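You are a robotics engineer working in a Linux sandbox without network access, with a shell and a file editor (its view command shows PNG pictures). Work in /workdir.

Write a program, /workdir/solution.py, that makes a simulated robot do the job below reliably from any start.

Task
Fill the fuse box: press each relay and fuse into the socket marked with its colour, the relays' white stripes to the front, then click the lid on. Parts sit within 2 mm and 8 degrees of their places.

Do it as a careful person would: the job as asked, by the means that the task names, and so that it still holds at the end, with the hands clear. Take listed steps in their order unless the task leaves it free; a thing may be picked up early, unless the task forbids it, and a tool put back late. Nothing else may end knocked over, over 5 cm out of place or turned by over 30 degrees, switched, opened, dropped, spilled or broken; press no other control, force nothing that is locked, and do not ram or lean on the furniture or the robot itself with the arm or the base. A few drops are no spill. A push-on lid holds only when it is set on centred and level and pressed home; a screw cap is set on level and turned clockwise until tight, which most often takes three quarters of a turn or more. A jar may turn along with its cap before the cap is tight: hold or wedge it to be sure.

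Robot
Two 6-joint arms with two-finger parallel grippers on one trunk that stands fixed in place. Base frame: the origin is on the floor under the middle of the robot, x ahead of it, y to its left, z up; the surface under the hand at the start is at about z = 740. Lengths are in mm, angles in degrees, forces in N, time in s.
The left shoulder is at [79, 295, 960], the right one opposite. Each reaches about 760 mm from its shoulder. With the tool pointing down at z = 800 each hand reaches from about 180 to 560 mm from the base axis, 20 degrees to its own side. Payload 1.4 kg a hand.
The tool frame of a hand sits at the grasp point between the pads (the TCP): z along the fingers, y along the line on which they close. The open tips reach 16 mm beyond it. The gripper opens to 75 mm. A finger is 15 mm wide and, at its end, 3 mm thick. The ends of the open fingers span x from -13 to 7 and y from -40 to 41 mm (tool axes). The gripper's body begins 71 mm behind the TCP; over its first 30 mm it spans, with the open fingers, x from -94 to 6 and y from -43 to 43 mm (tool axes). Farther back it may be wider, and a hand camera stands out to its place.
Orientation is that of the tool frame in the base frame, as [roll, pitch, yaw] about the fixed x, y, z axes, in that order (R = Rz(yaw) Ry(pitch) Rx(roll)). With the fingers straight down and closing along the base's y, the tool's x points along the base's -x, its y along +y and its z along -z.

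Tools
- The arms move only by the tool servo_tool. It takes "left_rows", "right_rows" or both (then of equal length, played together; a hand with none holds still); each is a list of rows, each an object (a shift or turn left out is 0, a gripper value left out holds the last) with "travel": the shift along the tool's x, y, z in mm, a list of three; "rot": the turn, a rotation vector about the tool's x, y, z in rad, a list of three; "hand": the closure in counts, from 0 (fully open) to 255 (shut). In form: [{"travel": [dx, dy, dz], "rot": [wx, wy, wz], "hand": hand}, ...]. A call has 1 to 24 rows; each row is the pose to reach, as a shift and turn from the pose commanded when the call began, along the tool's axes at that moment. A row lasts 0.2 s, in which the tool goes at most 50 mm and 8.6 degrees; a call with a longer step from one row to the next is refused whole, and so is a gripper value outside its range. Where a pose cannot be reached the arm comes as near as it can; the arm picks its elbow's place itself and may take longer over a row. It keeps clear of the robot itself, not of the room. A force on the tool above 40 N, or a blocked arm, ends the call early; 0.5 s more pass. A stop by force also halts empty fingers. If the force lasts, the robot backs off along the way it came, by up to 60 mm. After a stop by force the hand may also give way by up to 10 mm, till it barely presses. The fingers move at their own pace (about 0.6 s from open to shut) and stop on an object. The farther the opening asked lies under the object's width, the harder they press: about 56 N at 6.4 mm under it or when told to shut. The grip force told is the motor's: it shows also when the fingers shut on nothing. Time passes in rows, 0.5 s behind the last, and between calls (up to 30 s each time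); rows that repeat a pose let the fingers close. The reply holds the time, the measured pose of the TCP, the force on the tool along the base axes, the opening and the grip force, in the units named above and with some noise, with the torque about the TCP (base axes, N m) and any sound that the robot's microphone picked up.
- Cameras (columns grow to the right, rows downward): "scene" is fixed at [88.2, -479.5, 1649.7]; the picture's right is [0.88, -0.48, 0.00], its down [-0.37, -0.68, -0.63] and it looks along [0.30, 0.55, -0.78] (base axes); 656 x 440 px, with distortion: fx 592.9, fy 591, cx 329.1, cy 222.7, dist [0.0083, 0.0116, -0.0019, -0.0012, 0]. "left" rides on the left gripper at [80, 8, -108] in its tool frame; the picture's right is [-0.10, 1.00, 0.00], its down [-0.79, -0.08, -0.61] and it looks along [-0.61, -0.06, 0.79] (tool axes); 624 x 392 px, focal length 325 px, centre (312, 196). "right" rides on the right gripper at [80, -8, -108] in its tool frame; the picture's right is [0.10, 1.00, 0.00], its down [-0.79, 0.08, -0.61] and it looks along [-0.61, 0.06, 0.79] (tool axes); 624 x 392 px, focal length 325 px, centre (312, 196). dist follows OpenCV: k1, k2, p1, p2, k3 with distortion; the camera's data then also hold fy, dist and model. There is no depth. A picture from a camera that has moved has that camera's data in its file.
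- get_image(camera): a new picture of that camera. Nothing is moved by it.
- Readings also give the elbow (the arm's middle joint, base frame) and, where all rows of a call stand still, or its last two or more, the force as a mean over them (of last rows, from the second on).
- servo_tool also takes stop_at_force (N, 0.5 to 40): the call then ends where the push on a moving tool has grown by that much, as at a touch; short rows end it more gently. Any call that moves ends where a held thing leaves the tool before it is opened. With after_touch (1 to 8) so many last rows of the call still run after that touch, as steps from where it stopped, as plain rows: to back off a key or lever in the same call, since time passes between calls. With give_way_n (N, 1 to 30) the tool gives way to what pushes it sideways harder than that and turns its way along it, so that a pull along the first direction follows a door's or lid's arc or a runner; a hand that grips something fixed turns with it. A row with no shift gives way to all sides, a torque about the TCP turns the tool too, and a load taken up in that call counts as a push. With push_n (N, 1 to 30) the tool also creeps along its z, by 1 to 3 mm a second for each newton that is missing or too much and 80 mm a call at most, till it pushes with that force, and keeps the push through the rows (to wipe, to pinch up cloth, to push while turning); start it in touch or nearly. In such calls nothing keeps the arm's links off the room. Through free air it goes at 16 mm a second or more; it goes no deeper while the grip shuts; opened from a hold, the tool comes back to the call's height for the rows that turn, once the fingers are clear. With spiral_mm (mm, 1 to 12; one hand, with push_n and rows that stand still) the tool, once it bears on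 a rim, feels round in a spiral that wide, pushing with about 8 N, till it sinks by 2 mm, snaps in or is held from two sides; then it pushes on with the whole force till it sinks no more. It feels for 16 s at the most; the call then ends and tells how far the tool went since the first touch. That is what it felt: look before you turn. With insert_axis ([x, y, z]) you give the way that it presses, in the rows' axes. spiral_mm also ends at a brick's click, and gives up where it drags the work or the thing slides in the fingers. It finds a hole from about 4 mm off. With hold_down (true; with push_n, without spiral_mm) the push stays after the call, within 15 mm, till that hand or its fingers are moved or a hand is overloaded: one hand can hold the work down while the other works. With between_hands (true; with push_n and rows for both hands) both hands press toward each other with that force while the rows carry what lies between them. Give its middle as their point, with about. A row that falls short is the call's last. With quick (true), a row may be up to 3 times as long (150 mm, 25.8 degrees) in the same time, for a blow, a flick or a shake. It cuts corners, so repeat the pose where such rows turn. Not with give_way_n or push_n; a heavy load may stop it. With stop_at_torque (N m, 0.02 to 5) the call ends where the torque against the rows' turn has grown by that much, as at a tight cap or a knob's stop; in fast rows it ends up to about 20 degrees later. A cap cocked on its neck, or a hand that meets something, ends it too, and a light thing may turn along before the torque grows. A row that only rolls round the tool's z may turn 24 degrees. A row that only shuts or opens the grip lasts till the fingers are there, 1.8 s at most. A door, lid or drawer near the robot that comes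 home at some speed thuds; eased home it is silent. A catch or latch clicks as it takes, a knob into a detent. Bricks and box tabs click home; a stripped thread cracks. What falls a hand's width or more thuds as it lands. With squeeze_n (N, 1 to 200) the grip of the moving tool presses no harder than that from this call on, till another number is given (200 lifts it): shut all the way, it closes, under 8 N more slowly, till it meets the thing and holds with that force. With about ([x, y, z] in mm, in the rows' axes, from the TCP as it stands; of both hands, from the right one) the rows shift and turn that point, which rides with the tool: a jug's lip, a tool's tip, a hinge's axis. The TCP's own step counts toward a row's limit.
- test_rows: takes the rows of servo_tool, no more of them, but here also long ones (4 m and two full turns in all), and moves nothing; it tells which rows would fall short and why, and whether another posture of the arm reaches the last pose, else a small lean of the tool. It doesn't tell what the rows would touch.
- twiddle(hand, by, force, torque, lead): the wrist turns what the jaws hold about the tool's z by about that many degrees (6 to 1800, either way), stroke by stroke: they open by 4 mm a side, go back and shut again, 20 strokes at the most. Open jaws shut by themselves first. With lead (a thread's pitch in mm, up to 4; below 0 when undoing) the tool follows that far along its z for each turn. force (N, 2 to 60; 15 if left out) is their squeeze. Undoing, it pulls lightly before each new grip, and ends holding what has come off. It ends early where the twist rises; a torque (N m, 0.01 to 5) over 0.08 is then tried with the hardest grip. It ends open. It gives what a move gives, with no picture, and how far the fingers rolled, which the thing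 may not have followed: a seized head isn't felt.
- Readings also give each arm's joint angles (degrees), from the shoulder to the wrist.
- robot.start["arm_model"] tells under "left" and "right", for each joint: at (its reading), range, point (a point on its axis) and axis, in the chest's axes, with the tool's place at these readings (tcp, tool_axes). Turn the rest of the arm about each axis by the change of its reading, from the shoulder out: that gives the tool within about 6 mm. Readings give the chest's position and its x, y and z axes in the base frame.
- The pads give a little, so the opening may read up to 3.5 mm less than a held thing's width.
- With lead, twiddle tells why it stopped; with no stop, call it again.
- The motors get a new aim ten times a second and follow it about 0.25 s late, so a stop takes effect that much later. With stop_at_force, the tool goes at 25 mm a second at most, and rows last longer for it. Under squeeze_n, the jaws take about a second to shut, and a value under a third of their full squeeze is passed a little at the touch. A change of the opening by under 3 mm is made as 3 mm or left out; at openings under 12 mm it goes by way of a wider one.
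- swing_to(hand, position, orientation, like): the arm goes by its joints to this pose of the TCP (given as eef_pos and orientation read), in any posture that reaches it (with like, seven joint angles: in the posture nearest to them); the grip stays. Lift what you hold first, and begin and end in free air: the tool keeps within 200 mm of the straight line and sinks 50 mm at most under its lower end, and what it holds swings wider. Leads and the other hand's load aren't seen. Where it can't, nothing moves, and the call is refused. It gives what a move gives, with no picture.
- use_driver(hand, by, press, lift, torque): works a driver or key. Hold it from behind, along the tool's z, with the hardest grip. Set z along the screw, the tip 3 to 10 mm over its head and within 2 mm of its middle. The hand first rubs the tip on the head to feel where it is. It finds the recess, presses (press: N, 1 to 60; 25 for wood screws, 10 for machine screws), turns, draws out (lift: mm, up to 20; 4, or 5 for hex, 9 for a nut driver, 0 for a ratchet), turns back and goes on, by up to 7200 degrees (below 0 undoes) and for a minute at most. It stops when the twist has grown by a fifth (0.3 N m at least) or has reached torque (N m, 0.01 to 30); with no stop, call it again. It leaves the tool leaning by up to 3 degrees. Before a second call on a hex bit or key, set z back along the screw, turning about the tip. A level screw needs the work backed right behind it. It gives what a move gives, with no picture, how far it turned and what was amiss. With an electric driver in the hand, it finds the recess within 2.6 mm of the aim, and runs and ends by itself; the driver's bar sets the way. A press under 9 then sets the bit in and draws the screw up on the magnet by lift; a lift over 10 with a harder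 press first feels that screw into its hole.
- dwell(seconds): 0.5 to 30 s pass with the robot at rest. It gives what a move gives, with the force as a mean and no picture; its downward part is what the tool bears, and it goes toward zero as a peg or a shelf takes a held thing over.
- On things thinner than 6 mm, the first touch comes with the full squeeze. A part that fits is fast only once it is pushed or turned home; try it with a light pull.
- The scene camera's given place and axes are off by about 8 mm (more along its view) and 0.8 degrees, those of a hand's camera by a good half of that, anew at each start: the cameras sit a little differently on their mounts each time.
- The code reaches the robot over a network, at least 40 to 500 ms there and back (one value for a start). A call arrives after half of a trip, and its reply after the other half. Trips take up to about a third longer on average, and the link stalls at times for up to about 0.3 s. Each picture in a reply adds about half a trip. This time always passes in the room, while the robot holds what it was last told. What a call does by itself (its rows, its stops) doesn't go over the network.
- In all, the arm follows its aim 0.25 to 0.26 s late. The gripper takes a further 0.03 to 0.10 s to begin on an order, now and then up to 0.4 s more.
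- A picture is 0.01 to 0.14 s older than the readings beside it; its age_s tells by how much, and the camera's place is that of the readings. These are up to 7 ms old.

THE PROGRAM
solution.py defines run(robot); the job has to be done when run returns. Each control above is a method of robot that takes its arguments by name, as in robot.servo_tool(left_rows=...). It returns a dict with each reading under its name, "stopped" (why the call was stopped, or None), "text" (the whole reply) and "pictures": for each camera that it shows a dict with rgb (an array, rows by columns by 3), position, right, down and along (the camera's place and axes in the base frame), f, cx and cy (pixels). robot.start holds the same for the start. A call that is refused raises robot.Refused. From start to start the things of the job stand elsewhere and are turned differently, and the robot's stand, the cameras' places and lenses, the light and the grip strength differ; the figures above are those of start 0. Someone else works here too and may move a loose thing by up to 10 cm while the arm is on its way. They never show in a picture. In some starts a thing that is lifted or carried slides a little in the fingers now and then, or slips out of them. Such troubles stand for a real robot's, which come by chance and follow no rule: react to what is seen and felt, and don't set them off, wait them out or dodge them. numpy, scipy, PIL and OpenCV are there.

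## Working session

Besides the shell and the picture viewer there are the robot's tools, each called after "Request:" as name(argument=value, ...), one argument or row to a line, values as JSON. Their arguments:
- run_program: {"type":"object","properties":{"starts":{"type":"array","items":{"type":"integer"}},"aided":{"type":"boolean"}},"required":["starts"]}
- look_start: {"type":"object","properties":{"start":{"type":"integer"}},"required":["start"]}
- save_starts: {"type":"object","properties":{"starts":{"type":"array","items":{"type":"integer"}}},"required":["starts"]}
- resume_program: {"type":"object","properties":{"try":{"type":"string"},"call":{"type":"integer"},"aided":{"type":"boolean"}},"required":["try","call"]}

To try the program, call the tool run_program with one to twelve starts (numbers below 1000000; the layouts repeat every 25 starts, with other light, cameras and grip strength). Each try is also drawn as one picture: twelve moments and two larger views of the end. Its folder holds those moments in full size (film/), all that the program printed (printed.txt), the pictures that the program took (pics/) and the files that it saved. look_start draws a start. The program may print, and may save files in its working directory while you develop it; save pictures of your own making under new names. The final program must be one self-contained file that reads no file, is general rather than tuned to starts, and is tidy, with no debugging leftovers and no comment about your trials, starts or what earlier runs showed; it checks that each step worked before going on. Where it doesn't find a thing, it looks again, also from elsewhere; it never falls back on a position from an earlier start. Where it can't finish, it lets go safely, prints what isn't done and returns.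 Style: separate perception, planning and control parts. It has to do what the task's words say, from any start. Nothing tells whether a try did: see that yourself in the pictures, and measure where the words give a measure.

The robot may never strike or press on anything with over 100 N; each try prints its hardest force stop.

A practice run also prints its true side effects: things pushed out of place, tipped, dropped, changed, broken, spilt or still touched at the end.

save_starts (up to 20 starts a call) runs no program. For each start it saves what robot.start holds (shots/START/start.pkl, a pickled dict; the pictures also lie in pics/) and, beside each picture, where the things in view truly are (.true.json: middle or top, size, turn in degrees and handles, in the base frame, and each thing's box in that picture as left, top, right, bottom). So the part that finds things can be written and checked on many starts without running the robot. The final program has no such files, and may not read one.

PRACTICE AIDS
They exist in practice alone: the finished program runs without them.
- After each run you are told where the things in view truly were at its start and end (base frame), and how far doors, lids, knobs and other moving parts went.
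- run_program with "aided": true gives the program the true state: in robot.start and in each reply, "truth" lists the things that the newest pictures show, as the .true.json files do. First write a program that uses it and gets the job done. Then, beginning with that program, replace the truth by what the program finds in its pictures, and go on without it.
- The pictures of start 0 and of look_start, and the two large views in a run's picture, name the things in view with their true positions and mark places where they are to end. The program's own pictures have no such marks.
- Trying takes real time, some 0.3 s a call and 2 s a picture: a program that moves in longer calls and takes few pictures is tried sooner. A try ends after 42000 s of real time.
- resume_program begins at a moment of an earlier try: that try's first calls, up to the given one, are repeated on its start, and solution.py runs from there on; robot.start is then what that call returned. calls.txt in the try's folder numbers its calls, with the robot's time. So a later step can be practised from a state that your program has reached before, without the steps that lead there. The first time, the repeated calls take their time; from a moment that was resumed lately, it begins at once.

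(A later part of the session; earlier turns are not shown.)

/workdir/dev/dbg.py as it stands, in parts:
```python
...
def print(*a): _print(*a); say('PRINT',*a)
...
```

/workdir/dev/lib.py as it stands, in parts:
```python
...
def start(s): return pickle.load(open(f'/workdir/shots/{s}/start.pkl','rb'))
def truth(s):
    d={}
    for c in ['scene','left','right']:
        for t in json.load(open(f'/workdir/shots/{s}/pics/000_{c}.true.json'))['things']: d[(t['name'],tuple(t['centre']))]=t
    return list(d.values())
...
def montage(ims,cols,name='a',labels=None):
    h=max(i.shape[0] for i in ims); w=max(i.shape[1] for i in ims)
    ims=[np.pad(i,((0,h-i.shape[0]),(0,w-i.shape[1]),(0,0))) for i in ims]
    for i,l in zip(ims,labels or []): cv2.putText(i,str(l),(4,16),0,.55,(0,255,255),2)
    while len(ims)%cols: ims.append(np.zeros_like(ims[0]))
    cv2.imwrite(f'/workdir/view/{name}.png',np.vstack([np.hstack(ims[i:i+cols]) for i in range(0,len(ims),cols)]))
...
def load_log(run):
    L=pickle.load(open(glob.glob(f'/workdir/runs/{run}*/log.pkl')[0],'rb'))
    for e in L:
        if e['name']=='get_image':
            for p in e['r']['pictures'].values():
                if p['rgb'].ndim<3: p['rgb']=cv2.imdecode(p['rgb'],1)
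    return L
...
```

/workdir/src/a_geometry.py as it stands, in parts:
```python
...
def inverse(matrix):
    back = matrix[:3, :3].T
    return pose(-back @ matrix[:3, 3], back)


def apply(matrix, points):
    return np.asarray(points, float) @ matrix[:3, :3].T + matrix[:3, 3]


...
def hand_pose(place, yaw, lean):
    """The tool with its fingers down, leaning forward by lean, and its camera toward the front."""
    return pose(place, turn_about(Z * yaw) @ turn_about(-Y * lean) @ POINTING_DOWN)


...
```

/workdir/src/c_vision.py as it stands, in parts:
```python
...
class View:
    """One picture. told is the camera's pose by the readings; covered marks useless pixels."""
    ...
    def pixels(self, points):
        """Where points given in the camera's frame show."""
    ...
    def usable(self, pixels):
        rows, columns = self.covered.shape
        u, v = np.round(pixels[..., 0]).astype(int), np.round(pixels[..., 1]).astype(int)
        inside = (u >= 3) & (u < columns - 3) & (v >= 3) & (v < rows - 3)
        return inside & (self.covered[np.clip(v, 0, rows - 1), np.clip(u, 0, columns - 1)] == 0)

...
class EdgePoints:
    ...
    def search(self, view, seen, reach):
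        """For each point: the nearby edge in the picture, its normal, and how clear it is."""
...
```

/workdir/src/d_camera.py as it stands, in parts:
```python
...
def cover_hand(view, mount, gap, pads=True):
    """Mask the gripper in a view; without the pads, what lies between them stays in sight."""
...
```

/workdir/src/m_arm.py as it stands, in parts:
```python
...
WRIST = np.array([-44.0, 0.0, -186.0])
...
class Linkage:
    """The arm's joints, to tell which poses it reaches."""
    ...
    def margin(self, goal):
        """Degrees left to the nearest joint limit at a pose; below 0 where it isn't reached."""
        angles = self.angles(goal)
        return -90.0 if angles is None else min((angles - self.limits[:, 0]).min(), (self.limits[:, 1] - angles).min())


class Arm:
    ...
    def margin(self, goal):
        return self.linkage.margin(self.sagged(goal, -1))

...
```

```bash
cd /workdir; cat > dev/var.py <<'E'
import sys,re,glob
from collections import defaultdict
S=defaultdict(list)
for d in sorted(sum((glob.glob(f'/workdir/runs/{a}*') for a in sys.argv[1:]),[])):
    for l in open(d+'/trace.txt'):
        m=re.search(r'VARIANT (\w+) (\w+) (\w+) (\d+) (\w+)',l)
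        if m and int(m[4])<4: S[m[2],m[1]].append(m[5]=='True'); S[m[2],m[1],m[3]].append(m[5]=='True');  S['pos',m[4]].append(m[5]=='True')
for k in sorted(S): print(k,sum(S[k]),len(S[k]))
E
python dev/var.py 018; grep -h TEST runs/018_start8/trace.txt | cut -c1-900; python dev/dig.py 018 | grep -v VARIANT | cut -c1-200 | head -80
```

```text
('fuse', 'A') 45 57
('fuse', 'A', 'left') 9 9
('fuse', 'A', 'right') 36 48
('fuse', 'B') 42 57
('fuse', 'B', 'left') 8 9
('fuse', 'B', 'right') 34 48
('fuse', 'C') 36 57
('fuse', 'C', 'left') 6 9
('fuse', 'C', 'right') 30 48
('fuse', 'D') 49 57
('fuse', 'D', 'left') 8 9
('fuse', 'D', 'right') 41 48
('pos', '0') 65 98
('pos', '1') 67 98
('pos', '2') 77 98
('pos', '3') 68 98
('relay', 'A') 28 41
('relay', 'A', 'left') 20 31
('relay', 'A', 'right') 8 10
('relay', 'B') 34 41
('relay', 'B', 'left') 27 31
('relay', 'B', 'right') 7 10
('relay', 'C') 3 41
('relay', 'C', 'left') 3 31
('relay', 'C', 'right') 0 10
('relay', 'D') 40 41
('relay', 'D', 'left') 30 31
('relay', 'D', 'right') 10 10
[1 0s] TEST {'stopped': None, 'text': "left hand would fall short: row 3, 4 (row 3: the arm can't take that pose from this posture; short by 311.0 mm and 0.0 degrees; another posture of the arm reaches the last pose)", 'left hand would fall short': "row 3, 4 (row 3: the arm can't take that pose from this posture; short by 311.0 mm and 0.0 degrees; another posture of the arm reaches the last pose)", 'truth': [{'name': 'grey relay', 'centre': [356.0, 262.0, 767.0], 'size': [28.0, 28.0, 38.0], 'yaw': -80.0, 'tilt': 0, 'foot_top_z': [748.0, 786.0]}, {'name': 'black relay', 'centre': [365.0, 205.0, 767.0], 'size': [28.0, 28.0, 38.0], 'yaw': -80.0, 'tilt': 0, 'foot_top_z': [748.0, 786.0]}, {'name': 'purple relay', 'centre': [408.0, 300.0, 767.0], 'size': [28.0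, 28.0, 38.0], 'yaw': -80.0, 'tilt': 0, 'foot_top_z': [748.0, 786.0]}, {'name': 'black relay', 'centre': [418.0, 243.0, 767.0], 'size': 
[2 0s] TEST {'stopped': None, 'text': 'every row is in reach', 'every row is in reach': '', 'truth': [{'name': 'grey relay', 'centre': [356.0, 262.0, 767.0], 'size': [28.0, 28.0, 38.0], 'yaw': -80.0, 'tilt': 0, 'foot_top_z': [748.0, 786.0]}, {'name': 'black relay', 'centre': [365.0, 205.0, 767.0], 'size': [28.0, 28.0, 38.0], 'yaw': -80.0, 'tilt': 0, 'foot_top_z': [748.0, 786.0]}, {'name': 'purple relay', 'centre': [408.0, 300.0, 767.0], 'size': [28.0, 28.0, 38.0], 'yaw': -80.0, 'tilt': 0, 'foot_top_z': [748.0, 786.0]}, {'name': 'black relay', 'centre': [418.0, 243.0, 767.0], 'size': [28.0, 28.0, 38.0], 'yaw': -80.0, 'tilt': 0, 'foot_top_z': [748.0, 786.0]}, {'name': 'grey relay', 'centre': [346.0, 319.0, 767.0], 'size': [28.0, 28.0, 38.0], 'yaw': -80.0, 'tilt': 0, 'foot_top_z': [748.0, 786.0]}, {'name': 'orange fuse', 'centre': [480.0, -227.0, 765.0], 'size': [9.0, 30.0, 34.0], 'yaw': -8
===== /workdir/runs/018_start11
[1 0s] TEST {'stopped': None, 'text': "left hand would fall short: row 3, 4 (row 3: the arm can't take that pose from this posture; short by 309.0 mm and 0.0 degrees; another posture of the arm reache
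[2 0s] TEST {'stopped': None, 'text': 'every row is in reach', 'every row is in reach': '', 'truth': [{'name': 'grey relay', 'centre': [369.0, 274.0, 767.0], 'size': [28.0, 28.0, 38.0], 'yaw': -83.0, 
[14 26s] SURVEY ['grey', 'black', 'purple', 'black', 'grey', 'orange', 'yellow', 'blue', 'green', 'red', 'yellow', 'orange', 'green'] [['grey', 'grey', 'black', 'purple', 'black'], ['yellow', 'yellow'
[84 148s] REPLY ['stopped in row 4 (left hand): the force on the tool passed its limit at 41 N (the readings are from after the stop); the commanded pose is now the measured one']
[85 149s]   pressed False [(78, 6.9), (80, 24.8), (81, 28.4), (82, 29.8), (83, 32.1), (84, 13.7), (85, 14.7)]
[88 152s]   seat relay socket 1 (grey) grey rise 2.4
[88 152s] PUSH HOME relay socket 1 (grey)
[98 166s]   pressed False [(91, 1.7), (93, 4.9), (94, 22.6), (95, 28.5), (96, 29.0), (97, 33.7), (98, 4.9)]
[100 168s]   seat relay socket 1 (grey) grey rise 2.0
[177 299s]   took [ 0.07  0.48  3.75 -0.01 -0.06  0.1 ] gap 27.5
[357 611s]   took [-0.59  0.15  4.44 -0.06  0.06  0.05] gap 8.0
[382 657s]   seat fuse socket 1 (orange) orange rise 6.4
[382 657s] PUSH HOME fuse socket 1 (orange)
[391 671s]   pressed False [(385, 0.0), (387, 2.4), (388, 26.5), (389, 28.7), (390, 33.7), (391, 9.7)]
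[393 672s]   seat fuse socket 1 (orange) orange rise 5.3
[409 696s]   held [-0.25 -0.47  0.02 -0.51  4.55 -0.49] sup 0.79 46
[419 715s]   held [-0.21 -0.57  0.13 -0.43  4.22 -0.77] sup 0.83 58
[421 721s]   held [-1.25 -0.43  0.66 -0.4   4.72 -0.16] sup 0.75 52
[472 804s]   held [ 2.05 -0.29  0.55 -0.24 -4.21 -0.3 ] sup 0.87 54
[736 1275s] END cpu 84 pictures 263
entries [5, 4, 5, 4, 4, 4, 6, 4, 4, 4, 4, 4, 6, 4, 4, 5, 6, 5, 6]
===== /workdir/runs/018_start13
[1 0s] TEST {'stopped': None, 'text': "left hand would fall short: row 3, 4 (row 3: the arm can't take that pose from this posture; short by 310.0 mm and 0.0 degrees; another posture of the arm reache
[2 0s] TEST {'stopped': None, 'text': 'every row is in reach', 'every row is in reach': '', 'truth': [{'name': 'grey relay', 'centre': [444.0, 302.0, 767.0], 'size': [28.0, 28.0, 38.0], 'yaw': -97.0, 
[14 26s] SURVEY ['grey', 'black', 'purple', 'black', 'grey', 'orange', 'yellow', 'blue', 'green', 'red', 'yellow', 'orange', 'green'] [['grey', 'grey', 'black', 'purple', 'black'], ['yellow', 'yellow'
[105 175s]   held [ 3.43  0.17 -0.87 -0.12 -4.91  0.35] sup 0.96 104
[416 716s]   held [-2.27 -0.6  -3.42 -0.18  7.06  0.18] sup 0.86 50
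[433 747s]   held [ 1.04 -0.76  0.82 -0.14 -6.08 -0.66] sup 0.83 50
[465 812s]   held [ 1.94 -0.16  0.15  0.14 -4.42 -0.79] sup 0.97 57
[497 892s]   held [ 1.17  0.08  0.84  0.29 -5.14  0.06] sup 0.90 54
[518 942s] PRINT no entry
[601 1119s]   held [-1.76 -0.26  1.34  0.06  5.04  0.24] sup 0.93 57
[603 1126s]   held [-1.91 -0.13  1.38  0.12  5.31  0.47] sup 0.93 56
[653 1232s] END cpu 198 pictures 238
entries [4, 4, 5, 4, 6, 4, 5, 4, 4, 4, 4, 5, 14, 4, 4, 4, 4]
===== /workdir/runs/018_start14
[1 0s] TEST {'stopped': None, 'text': "left hand would fall short: row 3, 4 (row 3: the arm can't take that pose from this posture; short by 311.0 mm and 0.0 degrees; another posture of the arm reache
[2 0s] TEST {'stopped': None, 'text': 'every row is in reach', 'every row is in reach': '', 'truth': [{'name': 'black relay', 'centre': [456.0, 113.0, 767.0], 'size': [28.0, 28.0, 38.0], 'yaw': -70.0,
[13 25s] SURVEY ['grey', 'black', 'purple', 'black', 'grey', 'orange', 'yellow', 'blue', 'green', 'red', 'yellow', 'orange', 'green'] [['grey', 'grey', 'black', 'purple', 'black'], ['yellow', 'yellow'
[234 445s]   took [-0.89 -0.55  2.68 -0.15 -0.11  0.48] gap 7.8
[307 582s]   took [ 0.24 -0.17  2.82  0.18 -0.04 -0.16] gap 7.8
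[506 948s] END cpu 65 pictures 179
entries [4, 4, 5, 4, 4, 4, 5, 4, 4, 4, 5, 4, 4, 4]
===== /workdir/runs/018_start17
[1 0s] TEST {'stopped': None, 'text': "left hand would fall short: row 3, 4 (row 3: the arm can't take that pose from this posture; short by 309.0 mm and 0.0 degrees; another posture of the arm reache
[2 0s] TEST {'stopped': None, 'text': 'every row is in reach', 'every row is in reach': '', 'truth': [{'name': 'grey relay', 'centre': [381.0, 293.0, 767.0], 'size': [28.0, 28.0, 38.0], 'yaw': -97.0, 
[16 28s] SURVEY ['grey', 'black', 'purple', 'black', 'grey', 'orange', 'yellow', 'blue', 'green', 'red', 'yellow', 'orange', 'green'] [['grey', 'grey', 'black', 'purple', 'black'], ['yellow', 'yellow'
[135 227s]   see fuse box right NONE
[137 231s]   see fuse box right NONE
[363 599s]   took [-0.94 -0.34 -4.11 -0.31  0.2   0.14] gap 8.0
[375 619s]   held [ 1.93 -0.34 -2.61 -0.53 -2.33  0.46] sup 0.79 54
[483 796s]   held [ 1.07 -0.12  1.31  0.57 -6.11  0.38] sup 0.85 60
[514 849s]   held [ 1.48 -0.05  0.62  0.31 -5.69 -0.06] sup 0.80 47
[671 1108s] END cpu 73 pictures 244
entries [6, 5, 5, 4, 4, 4, 8, 4, 4, 4, 5, 4, 4, 4, 4, 4, 5, 4]
===== /workdir/runs/018_start8
[1 0s] TEST {'stopped': None, 'text': "left hand would fall short: row 3, 4 (row 3: the arm can't take that pose from this posture; short by 311.0 mm and 0.0 degrees; another posture of the arm reache
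[2 0s] TEST {'stopped': None, 'text': 'every row is in reach', 'every row is in reach': '', 'truth': [{'name': 'grey relay', 'centre': [356.0, 262.0, 767.0], 'size': [28.0, 28.0, 38.0], 'yaw': -80.0, 
[4 3s]   see fuse box left NONE
[16 28s] SURVEY ['grey', 'black', 'purple', 'black', 'grey', 'orange', 'yellow', 'blue', 'green', 'red', 'yellow', 'orange', 'green'] [['grey', 'grey', 'black', 'purple', 'black'], ['yellow', 'yellow'
[440 751s]   held [ 1.27 -0.23  1.02  0.43 -5.34  0.04] sup 0.92 48
[585 991s] END cpu 61 pictures 208
entries [8, 4, 4, 4, 4, 4, 10, 4, 4, 4, 4, 4, 4, 4, 5]
===== /workdir/runs/018_start9
[1 0s] TEST {'stopped': None, 'text': "left hand would fall short: row 3, 4 (row 3: the arm can't take that pose from this posture; short by 310.0 mm and 0.0 degrees; another posture of the arm reache
[2 0s] TEST {'stopped': None, 'text': 'every row is in reach', 'every row is in reach': '', 'truth': [{'name': 'grey relay', 'centre': [330.0, 175.0, 767.0], 'size': [28.0, 28.0, 38.0], 'yaw': -69.0, 
[16 33s] SURVEY ['grey', 'black', 'purple', 'black', 'grey', 'orange', 'yellow', 'blue', 'green', 'red', 'yellow', 'orange', 'green'] [['grey', 'grey', 'black', 'purple', 'black'], ['yellow', 'yellow'
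[24 50s]   took [-1.13 -1.84 -3.75 -0.37  0.31 -0.05] gap 27.3
[383 750s] PRINT no entry
[423 835s]   pressed False [(416, 4.5), (418, 20.2), (419, 26.5), (420, 29.4), (421, 31.4), (422, 35.3), (423, 6.5)]
[426 838s]   seat fuse socket 4 (green) green rise 5.0
[426 838s] PUSH HOME fuse socket 4 (green)
[438 860s]   pressed False [(431, 3.6), (432, 17.0), (433, 22.1), (434, 27.1), (435, 28.4), (436, 32.6), (437, 36.8), (438, 2.8)]
[440 862s]   seat fuse socket 4 (green) green rise 4.3
[529 1059s]   held [ 1.19 -0.    0.63  0.2  -4.3   0.12] sup 0.87 60
[619 1286s] END cpu 157 pictures 218
entries [5, 4, 5, 4, 4, 4, 4, 4, 14, 5, 4, 4, 4, 4, 6]
```

```bash
cd /workdir; cat > dev/ent2.py <<'E'
import sys,re,glob
SY={'relay':[100-50*i for i in range(5)],'fuse':[30.48*(3.5-i) for i in range(8)]}; SX={'relay':31.5,'fuse':-22.55}
for d in sorted(sum((glob.glob(f'/workdir/runs/{a}*') for a in sys.argv[2:]),[])):
    cur=None; seqs=[]
    for l in open(d+'/trace.txt'):
        m=re.search(r'\[(\d+).*CARRY (\w+) (\w+) .* to (\w+) socket (\d).* lean (\d+) room (\d+)',l)
        if m: cur=[m.groups(),[]]; seqs.append(cur)
        elif cur and 'inbox' in l and 'None' not in l:
            v=[float(x) for x in re.findall(r'-?\d+\.?\d*',l.split('inbox')[1])]; g=cur[0]
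            last='(%.1f %.1f %.0f p%.0f)'%(v[0]-SX[g[3]],v[1]-SY[g[3]][int(g[4])-1],v[2],v[4])
        elif 'VARIANT' in l:
            t=l.split('VARIANT')[1].split(); cur[1].append(t[0]+('+' if t[-1]=='True' else last))
        elif 'pressed False' in l: cur[1].append('JAM'+last)
    for g,s in seqs:
        if sum('+' not in x for x in s)>=int(sys.argv[1]) or any('JAM' in x for x in s): print(d[-7:],*g,*s[:9])
E
python dev/ent2.py 2 018 | cut -c1-250
```

```text
start11 14 left grey relay 3 24 30 B+ C(3.1 0.4 11 p-0) D+ A(2.5 -2.8 11 p-1) A+
start11 51 left grey relay 1 28 42 C(3.7 1.5 11 p-1) D+ A+ B+ JAM(1.3 -0.2 9 p4) JAM(1.3 -0.2 9 p4)
start11 240 left purple relay 3 28 41 D+ A+ B+ C(2.5 1.7 11 p-0) A(0.2 -2.4 11 p0) B+
start11 350 left orange fuse 1 24 39 C+ D+ A+ B+ JAM(-0.3 -0.1 7 p-1)
start11 426 right yellow fuse 6 24 40 A+ B(-1.5 -1.2 12 p-1) C(-2.3 -2.6 12 p-0) D+
start11 461 right yellow fuse 5 28 42 B(-3.1 0.8 12 p2) C+ D+ A(-1.6 3.4 12 p-0) A(-0.9 3.2 12 p-0) B+
start11 610 right red fuse 5 28 43 B+ C+ D+ A(-1.4 2.9 12 p3) A(0.2 2.2 12 p-1) B+
start11 653 right orange fuse 7 20 38 C(-1.6 -2.3 12 p-2) D(-4.1 -0.6 12 p2) A(-1.9 1.2 12 p-1) B(-0.8 -1.8 11 p-2) A+
start11 691 right green fuse 8 20 41 D(-2.4 -0.6 11 p0) A(-2.6 1.3 11 p0) B+ C(-1.9 -3.4 11 p1) A(-3.1 1.7 11 p0) B+
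start13 149 left black relay 4 36 39 B+ C(2.1 0.3 11 p-0) D+ A(1.5 -4.6 11 p-0) A(1.4 -3.9 11 p-0) B+
start13 399 left yellow fuse 2 24 41 A+ B(0.2 1.6 13 p-7) C+ D(-0.7 -0.3 11 p-1) A+
start13 438 right blue fuse 3 36 43 B(-1.7 3.9 13 p-0) C+ D(0.2 2.6 11 p-1) A(-2.8 4.7 12 p4) A(-0.1 3.7 12 p-1) B(0.4 3.7 11 p-1) A(-1.7 4.5 13 p-0) B(0.6 3.3 11 p-0) A(0.6 3.2 11 p-1)
start13 552 right red fuse 5 24 37 D(-3.2 0.9 12 p3) A(-2.8 2.1 12 p2) B+ C+
start13 585 right orange fuse 7 20 39 A+ B(1.3 -1.6 14 p0) C(-2.3 -1.4 13 p4) D+
start14 156 right purple relay 3 28 43 B(1.4 -1.8 12 p0) C(3.9 0.1 12 p-0) D+ A+
start14 191 left black relay 2 36 47 C(4.9 1.4 11 p-1) D+ A(-1.5 -1.6 11 p-0) B+
start14 227 right orange fuse 1 28 42 D+ A(0.4 2.5 12 p-0) B+ C(2.6 -0.7 11 p0) A+
start14 367 right red fuse 5 20 46 D+ A(-2.7 1.9 12 p2) B(-2.0 -1.0 12 p0) C(-1.9 -3.7 12 p1) A+
start14 405 right yellow fuse 6 20 49 A+ B(-4.1 -2.1 12 p0) C(-2.8 -3.3 13 p3) D+
start14 471 right green fuse 8 20 53 C(-2.6 -4.3 12 p1) D(-1.9 -0.5 12 p2) A+ B+
start17 16 left grey relay 4 32 29 B(-1.1 -2.7 12 p-2) C(2.1 0.4 11 p-0) D+ A(-1.4 -3.9 12 p-1) A(0.8 -4.4 11 p-1) B+
start17 58 left grey relay 1 36 40 C(7.7 0.5 11 p-2) D+ A(4.7 -3.4 12 p-3) B(5.5 0.0 12 p-3) A+
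start17 96 left grey relay 3 28 34 D+ A(0.5 -3.8 11 p-0) B+ C(2.8 1.5 11 p-0) A+
start17 132 right grey relay 5 36 28 A(4.3 2.8 11 p-1) B(8.8 -0.4 11 p-1) C(10.6 -0.6 11 p-2) D+
start17 236 left black relay 4 36 39 D(-0.2 -0.2 10 p0) A(1.4 -5.4 11 p-1) B+ C(4.3 0.2 11 p-1) A(1.3 -3.8 11 p-1) B(2.1 -3.3 11 p-1) A(0.4 -4.1 11 p-1) B+
start17 290 left purple relay 3 28 40 A(1.0 -3.7 11 p-0) B+ C(4.4 0.9 11 p-1) D+
_start8 16 left grey relay 2 24 25 B(1.2 -1.9 11 p-1) C(1.0 2.2 11 p0) D+ A(-1.7 -2.2 11 p-0) A(-0.8 -2.9 11 p-0) B(-1.6 0.3 11 p0) A(-0.9 -2.4 11 p-0) B+
_start8 170 right black relay 4 28 39 B(2.0 -1.5 12 p-0) C(2.7 -2.3 12 p-0) D+ A+
_start8 241 left grey relay 1 20 34 D+ A+ B+ C(-1.3 3.3 11 p1) A(-0.3 -2.4 11 p-1) B(-2.4 1.5 11 p0) A(-0.8 -2.7 11 p-1) B(-0.5 1.7 11 p0) A(-0.6 -2.4 11 p-1)
_start8 445 right red fuse 5 20 37 A+ B(-2.3 -1.7 12 p3) C(-0.4 -1.5 11 p-2) D+
_start9 16 right grey relay 5 36 35 B+ C(7.4 -0.1 11 p-1) D+ A(2.9 4.1 12 p-1) A+
_start9 95 left purple relay 3 28 37 D+ A(1.9 -2.5 11 p-0) B(2.4 -1.3 11 p0) C(3.5 0.4 11 p1) A+
_start9 269 right yellow fuse 2 36 36 A(1.2 4.7 12 p-1) B+ C(1.2 -0.3 11 p-3) D+
_start9 303 right blue fuse 3 32 39 B(-0.7 3.6 13 p-4) C+ D+ A(-1.0 3.4 13 p-4) A(-0.4 4.8 13 p-4) B(-0.4 2.9 13 p-4) A(-0.8 4.4 13 p-4) B(-0.0 2.0 13 p-4) A(-0.6 4.2 13 p-4)
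_start9 383 right green fuse 4 28 39 C(9.9 4.5 21 p-2) D+ A+ B(0.5 1.8 11 p-1) A+ JAM(1.1 -0.3 6 p-1) JAM(1.1 -0.3 6 p-1)
_start9 574 right green fuse 8 20 38 D+ A+ B(-1.7 -1.5 11 p1) C(-1.7 -4.3 11 p1) A(-1.6 0.4 11 p0) B+
```

```bash
cd /workdir; cat > dev/t34.py <<'E'
exec(open('/workdir/dev/lib.py').read())
S=start(0); L={s:Linkage(S,s) for s in ('left','right')}
def row(side,p,lean,yaws):
    return ' '.join('%4.0f'%L[side].margin(hand_pose(p,y,lean)) for y in yaws)
yaws=range(-150,181,30)
print('yaws',' '*22,' '.join('%4d'%y for y in yaws))
for p in [(498,-130,806),(498,-40,806),(498,60,806),(350,-160,790),(450,-250,790),(560,-330,790),(350,-100,757),(400,-200,757),(500,-300,757),(600,-300,757)]:
    for lean in ((55,45,-45,-35) if p[2]>760 else (45,20,0,-35)): print(p,'%4d'%lean,' '*3,row('right',p,lean,yaws))
for s in (4,20):
    for t in truth(s):
        if 'fuse' in t['name'] and (t['centre'][2]<760 or 'holder' in t['name']): print(s,t)
E
python dev/t34.py
```

```text
yaws                        -150 -120  -90  -60  -30    0   30   60   90  120  150  180
(498, -130, 806)   55      -90  -90  -90   20   41   50   47   50   34  -17  -90  -90
(498, -130, 806)   45      -90  -90  -90   25   50   59   57   57   43    2  -90  -90
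(498, -130, 806)  -45      -53  -18   24  -90  -90  -90  -90  -90  -90   29   -1  -85
(498, -130, 806)  -35      -52  -16   22    4  -90  -90  -90  -90  -90   32   -1  -86
(498, -40, 806)   55      -90  -90  -90  -90   37   57   57   59   37  -90  -90  -90
(498, -40, 806)   45      -90  -90  -90   -2   46   63   68   64   47    3  -90  -90
(498, -40, 806)  -45      -63  -31    8  -90  -90  -90  -90  -90  -90  -90   10  -94
(498, -40, 806)  -35      -63  -29    8  -90  -90  -90  -90  -90  -90  -90   10  -97
(498, 60, 806)   55      -90  -90  -90  -90   32   51   69   67   43  -90  -90  -90
(498, 60, 806)   45      -90  -90  -90  -90   23   58   71   69   51  -90  -90  -90
(498, 60, 806)  -45      -71  -42   -6  -90  -90  -90  -90  -90  -90  -90   20 -103
(498, 60, 806)  -35      -72  -40   -4  -90  -90  -90  -90  -90  -90  -90   19 -106
(350, -160, 790)   55      -60  -47  -28    3   35   15   11   19   33   -8  -34  -73
(350, -160, 790)   45      -60  -42  -20   13   38   23   19   26   43    2  -27  -77
(350, -160, 790)  -45      -56  -15   30   33    7  -11  -17   -6   14   43   18  -97
(350, -160, 790)  -35      -56  -14   26   40   18    4    0    7   24   48   15  -98
(450, -250, 790)   55      -90  -35   -8   34   37   28   31   39   13  -24  -90  -90
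(450, -250, 790)   45      -49  -28    2   42   44   36   39   48   20  -15  -39  -66
(450, -250, 790)  -45      -35    6   40   -0  -90  -90  -90  -90   20   27  -16  -70
(450, -250, 790)  -35      -34    5   42   12  -90  -90  -90   -2   28   24  -15  -71
(560, -330, 790)   55      -90  -90    8   38   60   55   55   35  -90  -90  -90  -90
(560, -330, 790)   45      -90  -90   16   48   66   65   61   45    1  -90  -90  -90
(560, -330, 790)  -45      -26   15  -90  -90  -90  -90  -90  -90    9    5  -34  -59
(560, -330, 790)  -35      -24   14  -90  -90  -90  -90  -90  -90   17    5  -32  -58
(350, -100, 757)   45      -65  -47  -26    3   44   32   25   29   43   15  -19  -83
(350, -100, 757)   20      -66  -39  -10   20   52   53   51   52   56   30   -1  -94
(350, -100, 757)    0      -67  -33   -0   31   54   51   50   51   53   40    9 -101
(350, -100, 757)  -35      -68  -28   12   48   23    3   -8   -2   16   41   24 -108
(400, -200, 757)   45      -54  -35  -10   27   38   27   27   37   31   -7  -33  -71
(400, -200, 757)   20      -50  -22    8   40   55   52   52   54   43   11  -19  -77
(400, -200, 757)    0      -46  -13   19   48   52   50   50   52   51   21  -10  -81
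(400, -200, 757)  -35      -44   -4   34   33    9   -7   -8    7   30   38   -0  -83
(500, -300, 757)   45      -90  -21   12   46   53   47   53   46   12  -21  -90  -90
(500, -300, 757)   20      -34   -5   26   56   66   70   66   56   26   -5  -34  -62
(500, -300, 757)    0      -29    3   34   38   35   33   35   38   34    3  -29  -62
(500, -300, 757)  -35      -26   12   32  -90  -90  -90  -90  -90   32   12  -26  -62
(600, -300, 757)   45      -90  -90  -90   47   64   69   64   47  -90  -90  -90  -90
(600, -300, 757)   20      -90  -90  -90   31   45   49   45   31  -90  -90  -90  -90
(600, -300, 757)    0      -29    2  -90  -90  -90  -90  -90  -90  -90    2  -29  -62
(600, -300, 757)  -35      -29    8  -90  -90  -90  -90  -90  -90  -90    8  -29  -62
4 {'name': 'orange fuse', 'centre': [589.0, -62.0, 744.0], 'size': [9.0, 30.0, 34.0], 'yaw': -55.0, 'tilt': 90, 'foot_top_z': [740.0, 749.0], 'box': [495, 260, 525, 279]}
20 {'name': 'yellow fuse', 'centre': [483.0, -224.0, 744.0], 'size': [9.0, 30.0, 34.0], 'yaw': 29.0, 'tilt': 90, 'foot_top_z': [740.0, 749.0], 'box': [457, 241, 477, 257]}
```

```bash
cd /workdir; python - <<'E'
exec(open('/workdir/dev/lib.py').read())
ims=[cv2.imread(f'/workdir/shots/{s}/pics/000_{c}.png') for s in (4,20) for c in ('scene','right')]
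montage(ims,2)
for s in (4,20):
    print(s,[(t['name'],t['centre'],t['yaw']) for t in truth(s) if 'holder' in t['name'] or 'lid' in t['name']], [t['name'] for t in truth(s)].count('orange fuse'))
E
```

```text
4 [('fuse box lid', [590.0, 429.0, 773.0], -82.0), ('relay holder', [344.0, 329.0, 750.0], -73.0)] 2
20 [('fuse box lid', [627.0, 308.0, 773.0], -91.0), ('relay holder', [448.0, 270.0, 750.0], -62.0)] 2
```

View /workdir/view/a.png

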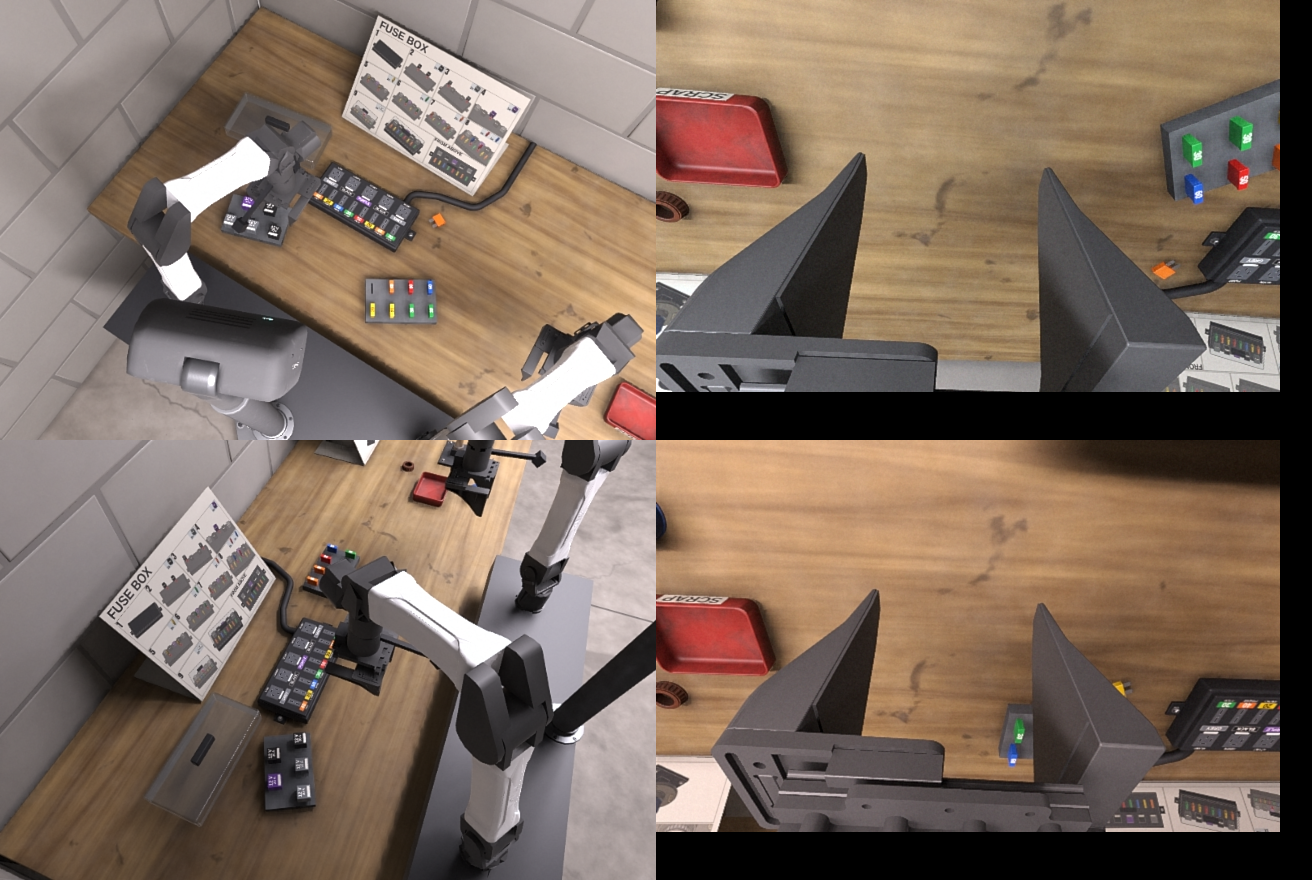

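```bash
cd /workdir; cat > dev/t35.py <<'E'
exec(open('/workdir/dev/lib.py').read())
import pickle
out=[]
for s in range(8,20):
    L=load_log(f'017_start{s}')
    for e in L:
        if e['name']!='get_image': continue
        side=list(e['r']['pictures'])[0]; p=e['r']['pictures'][side]
        for t in e['r']['truth']:
            if ('relay' in t['name'] or 'fuse' in t['name']) and 'holder' not in t['name'] and 'lid' not in t['name'] and (t['tilt']>25 or t['centre'][2]<762) and np.linalg.norm(np.array(t['centre'])-e['last'][side+'_eef_pos'])>40:
                b=t['box']
                if b[0]>5 and b[1]>5 and b[2]<619 and b[3]<387: out.append((s,e['n'],side,t,p,e['last']))
pickle.dump(out,open('/workdir/dev/lying.pkl','wb'))
seen={}
for o in out:
    s,n,side,t,p,_=o; k=(s,t['name'],tuple(np.round(np.array(t['centre'])/8))); b=t['box']
    seen.setdefault(k,[]).append((b[2]-b[0],o))
ims=[];lab=[]
for k,v in seen.items():
    w,o=max(v,key=lambda x:x[0]); s,n,side,t,p,_=o; b=t['box']
    print(s,n,t['name'],t['centre'],t['yaw'],t['tilt'],len(v),w)
    c=((b[0]+b[2])//2,(b[1]+b[3])//2); r=int(w*0.7)+4
    im=cv2.getRectSubPix(p['rgb'][:,:,::-1].copy(),(2*r,2*r),c); ims.append(cv2.resize(im,(200,200),interpolation=cv2.INTER_CUBIC)); lab.append(f'{s}/{n}')
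montage(ims[:35],7,labels=lab)
E
python dev/t35.py
```

```text
Traceback (most recent call last):
  File "/workdir/dev/t35.py", line 11, in <module>
    b=t['box']
      ~^^^^^^^
KeyError: 'box'
```

View /workdir/view/a.png

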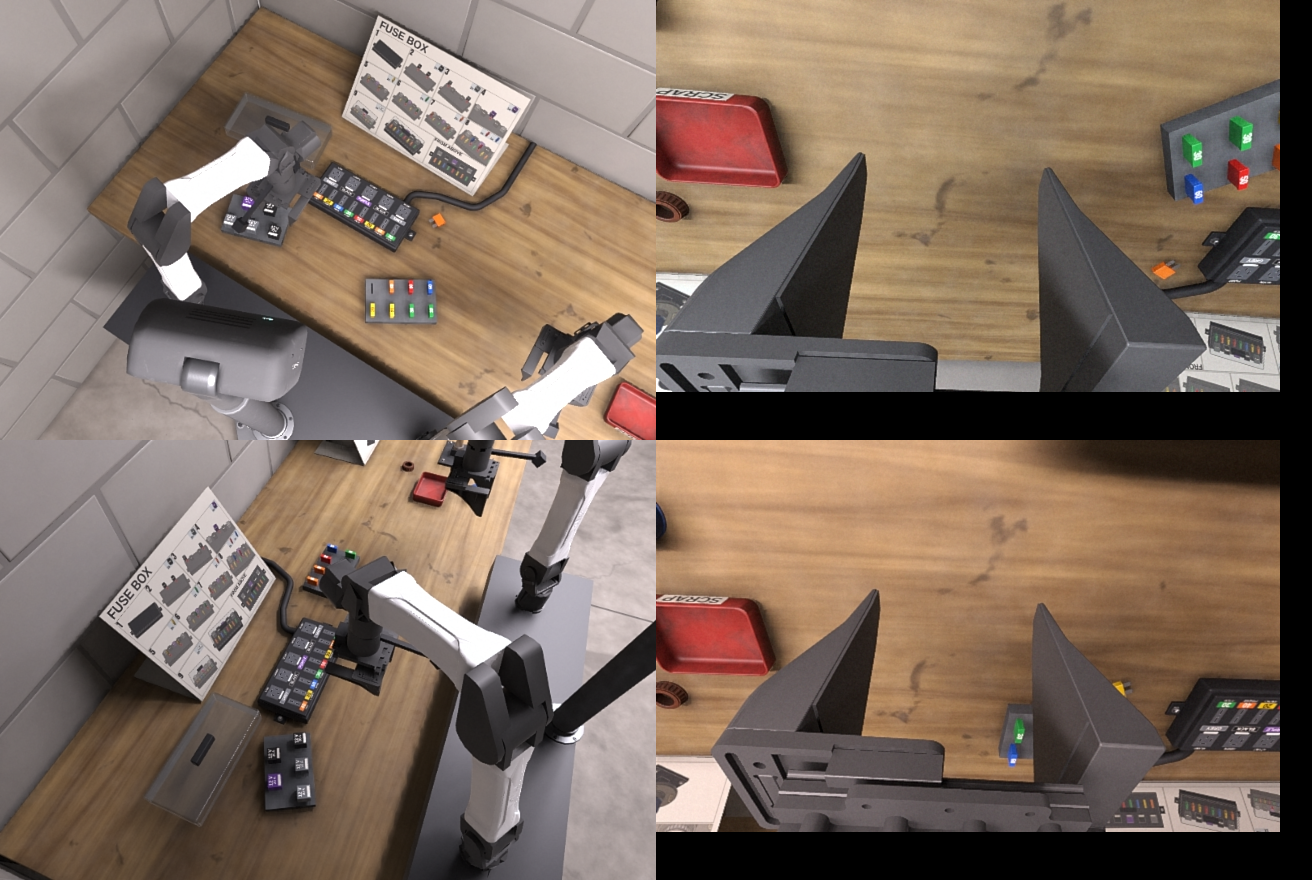

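```bash
cd /workdir; cat > dev/t35.py <<'E'
exec(open('/workdir/dev/lib.py').read())
import pickle
out=[]
for s in [f'017_start{s}' for s in range(8,20)]+['018_start9','018_start13']:
    L=load_log(s); mount={}
    for e in L:
        if e['name']!='get_image': continue
        side=list(e['r']['pictures'])[0]; p=e['r']['pictures'][side]
        ms=[m for m in e.get('marks',[]) if m['what']=='sight']
        if not ms: continue
        cam=ms[-1]['camera']; v=View(p)
        for t in e['r']['truth']:
            if ('relay' in t['name'] or 'fuse' in t['name']) and 'holder' not in t['name'] and 'lid' not in t['name'] and (t['tilt']>25 or t['centre'][2]<762) and np.linalg.norm(np.array(t['centre'])-e['last'][side+'_eef_pos'])>40:
                c=apply(inverse(cam),t['centre']); px=v.pixels(c)
                cover_hand(v,ms[-1]['mount'],ms[-1]['gap'])
                if c[2]>0 and v.usable(px+np.array([(0,0),(20,20),(-20,20),(20,-20),(-20,-20)])).all(): out.append((s,e['n'],side,t,p,ms[-1],px,c[2]))
pickle.dump(out,open('/workdir/dev/lying.pkl','wb'))
seen={}
for o in out:
    s,n,side,t,p,_,px,d=o; k=(s,t['name'],tuple(np.round(np.array(t['centre'])/8)))
    seen.setdefault(k,[]).append(o)
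ims=[];lab=[]
for k,v in seen.items():
    s,n,side,t,p,_,px,d=min(v,key=lambda x:x[-1])
    print(s,n,t['name'],t['centre'],t['yaw'],t['tilt'],len(v),'%.0f'%d)
    r=int(42*325/d)
    im=cv2.getRectSubPix(p['rgb'][:,:,::-1].copy(),(2*r,2*r),tuple(px)); ims.append(cv2.resize(im,(200,200),interpolation=cv2.INTER_CUBIC)); lab.append(f'{s[9:]}/{n}')
montage(ims[:35],7,labels=lab)
E
python dev/t35.py
```

```text
017_start8 177 grey relay [430.0, 424.0, 754.0] 176.0 90 4 210
017_start8 440 orange fuse [493.0, 57.0, 780.0] -160.0 90 14 139
017_start8 460 black relay [533.0, 319.0, 798.0] -72.0 90 2 131
017_start8 466 black relay [470.0, -29.0, 860.0] -79.0 92 1 124
017_start8 468 black relay [474.0, -28.0, 839.0] -78.0 90 1 125
017_start9 96 grey relay [564.0, -74.0, 797.0] -87.0 31 1 126
017_start9 98 grey relay [562.0, -78.0, 794.0] -83.0 31 1 118
017_start9 373 grey relay [690.0, -61.0, 754.0] 166.0 90 27 248
017_start11 233 grey relay [687.0, 6.0, 754.0] -84.0 90 25 264
017_start11 319 black relay [617.0, -44.0, 758.0] -100.0 52 28 202
017_start11 463 purple relay [488.0, 295.0, 759.0] -93.0 180 1 200
017_start12 167 grey relay [501.0, 4.0, 795.0] -90.0 42 1 93
017_start12 177 grey relay [471.0, -50.0, 790.0] -4.0 90 2 125
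017_start12 259 black relay [613.0, 28.0, 754.0] -179.0 90 15 175
017_start12 284 black relay [546.0, -96.0, 790.0] 90.0 90 8 123
017_start12 327 grey relay [487.0, -37.0, 790.0] 170.0 90 2 174
017_start13 233 grey relay [693.0, 30.0, 754.0] -173.0 90 29 265
017_start13 249 black relay [692.0, -6.0, 754.0] 89.0 90 12 278
017_start14 425 orange fuse [542.0, -309.0, 775.0] -109.0 90 2 141
017_start14 432 orange fuse [539.0, -313.0, 775.0] -96.0 90 2 139
017_start15 256 grey relay [699.0, 16.0, 759.0] -82.0 180 19 260
017_start15 258 black relay [709.0, -27.0, 754.0] -3.0 90 8 285
017_start15 299 grey relay [700.0, 17.0, 759.0] -82.0 180 8 309
017_start16 231 grey relay [696.0, 36.0, 759.0] -81.0 180 17 278
017_start17 238 grey relay [688.0, 31.0, 754.0] -92.0 90 9 258
017_start17 276 grey relay [682.0, 62.0, 754.0] -145.0 90 19 249
017_start17 276 black relay [686.0, 18.0, 754.0] 155.0 90 17 256
017_start17 272 black relay [502.0, 9.0, 790.0] -42.0 90 2 144
017_start17 340 black relay [508.0, 11.0, 790.0] -71.0 90 13 94
017_start17 350 black relay [506.0, 12.0, 790.0] -71.0 90 3 99
017_start18 376 grey relay [502.0, 36.0, 791.0] -93.0 43 20 139
017_start18 272 black relay [684.0, -121.0, 754.0] -34.0 90 26 267
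017_start18 376 orange fuse [496.0, -15.0, 780.0] -90.0 90 4 142
017_start19 175 grey relay [632.0, -159.0, 754.0] 75.0 90 16 217
017_start19 179 black relay [682.0, 46.0, 754.0] -29.0 90 3 360
017_start19 184 black relay [671.0, -6.0, 754.0] 157.0 90 4 266
018_start9 393 blue fuse [498.0, 51.0, 780.0] -107.0 90 1 152
018_start9 395 blue fuse [500.0, 53.0, 780.0] 38.0 90 1 140
018_start9 405 blue fuse [504.0, 57.0, 780.0] 17.0 90 3 147
018_start9 415 blue fuse [505.0, 60.0, 780.0] 43.0 90 12 149
018_start9 501 blue fuse [510.0, 69.0, 780.0] 98.0 90 21 154
```

View /workdir/view/a.png

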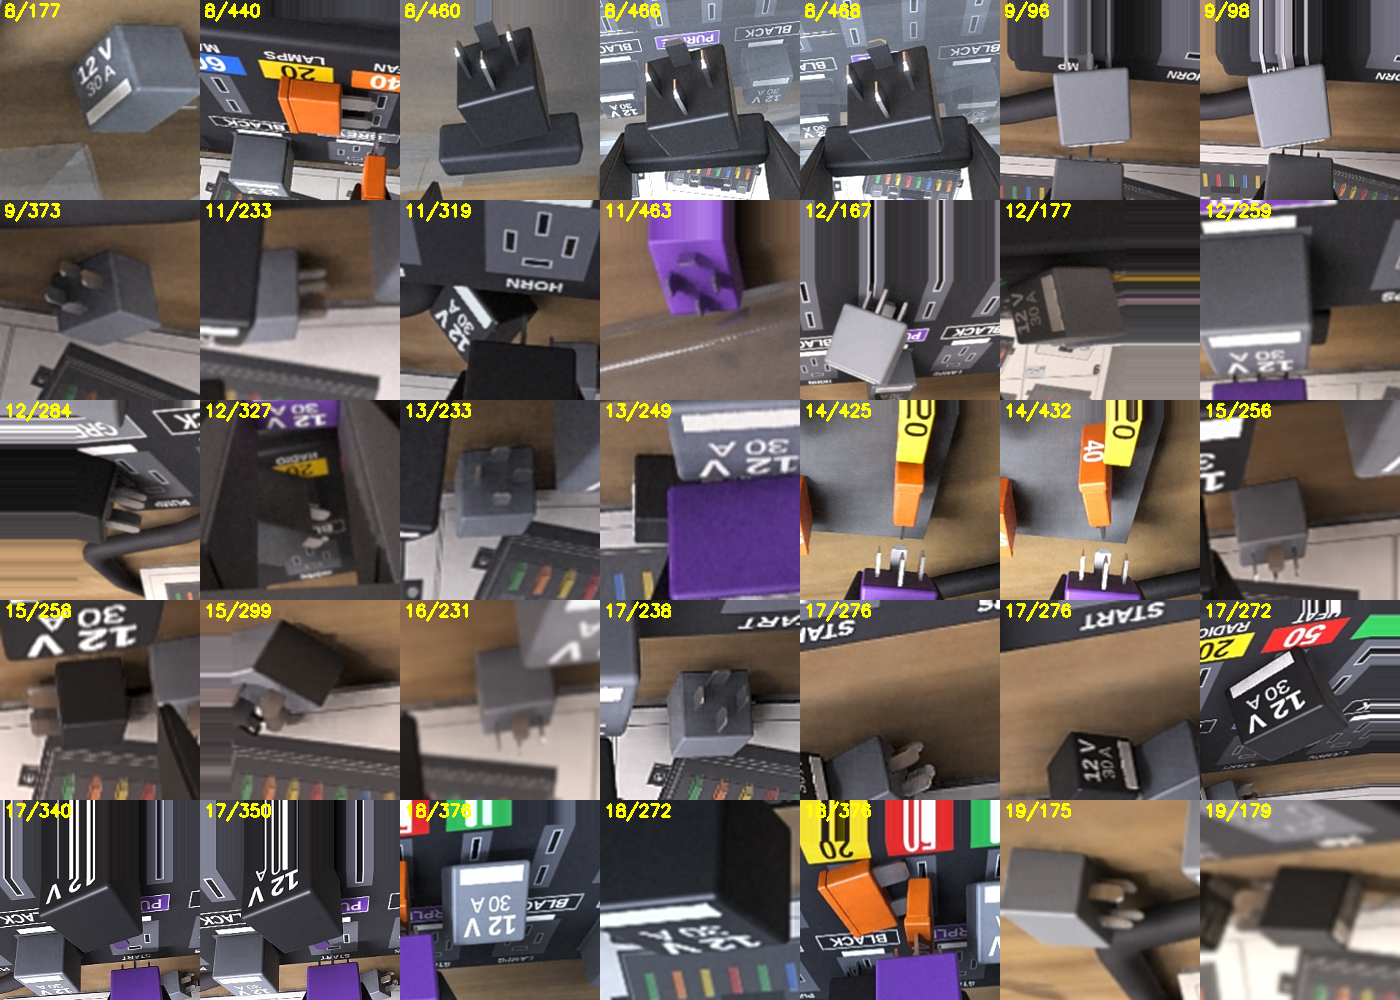

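```bash
cd /workdir; cat > dev/t36.py <<'E'
exec(open('/workdir/dev/lib.py').read())
import re
SY={'relay':[100-50*i for i in range(5)],'fuse':[30.48*(3.5-i) for i in range(8)]}; SX={'relay':31.5,'fuse':-22.55}
NET={'A':0,'B':3,'C':5.5,'D':3}
rows=[]
for d in sorted(glob.glob('/workdir/runs/018*')):
    for l in open(d+'/trace.txt'):
        m=re.search(r'\[(\d+).*CARRY (\w+) (\w+) .* to (\w+) socket (\d).* lean (\d+) room (\d+)',l)
        if m: g=m.groups()
        elif 'see fuse box' in l and 'NONE' not in l: box=[float(x) for x in re.findall(r'-?\d+\.?\d*',l.split('box')[1])][:3]
        elif 'inbox' in l and 'None' not in l: v=[float(x) for x in re.findall(r'-?\d+\.?\d*',l.split('inbox')[1])]
        elif 'VARIANT' in l:
            t=l.split('VARIANT')[1].split(); side=1 if g[1]=='left' else -1; sy=SY[g[3]][int(g[4])-1]
            w=apply(hand_pose((box[0]+SX[g[3]],box[1]+sy,810),0,int(g[5])+8),WRIST)
            h=np.degrees(np.arctan2(300-side*w[1],w[0]-60))
            rows.append((g[3]=='relay',t[0],h,int(g[5]),t[-1]=='True',v[0]-SX[g[3]],side*(v[1]-sy),v[2]))
for relay in (1,0):
    R=[r for r in rows if r[0]==relay and not r[4] and r[7]<14]
    A=np.array([(1,r[2],NET[r[1]]) for r in R]); y=np.array([r[6] for r in R])
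    c=np.linalg.lstsq(A,y,rcond=None)[0]; print(relay,len(R),c,np.std(A@c-y),'zero draw at h=20,30,40,50',[-(c[0]+c[1]*h)/c[2] for h in (20,30,40,50)])
    for v in 'AD':
        print(v,[(lo,sum(r[4] for r in rows if r[0]==relay and r[1]==v and lo<=r[2]<lo+8),sum(1 for r in rows if r[0]==relay and r[1]==v and lo<=r[2]<lo+8)) for lo in range(12,60,8)])
E
python dev/t36.py
```

```text
1 73 [-0.41 -0.08  0.79] 1.038309684950762 zero draw at h=20,30,40,50 [np.float64(2.49752502385621), np.float64(3.4893792742281584), np.float64(4.481233524600106), np.float64(5.473087774972055)]
A [(12, 1, 1), (20, 9, 10), (28, 24, 37), (36, 3, 12), (44, 0, 0), (52, 0, 0)]
D [(12, 1, 1), (20, 7, 7), (28, 25, 25), (36, 7, 8), (44, 0, 0), (52, 0, 0)]
0 78 [ 3.51 -0.17  0.67] 1.050081774841722 zero draw at h=20,30,40,50 [np.float64(-0.2839400343062101), np.float64(2.1790952069015006), np.float64(4.642130448109213), np.float64(7.105165689316922)]
A [(12, 1, 1), (20, 11, 11), (28, 20, 26), (36, 18, 25), (44, 4, 17), (52, 0, 0)]
D [(12, 0, 1), (20, 10, 10), (28, 17, 20), (36, 17, 19), (44, 5, 7), (52, 0, 0)]
```

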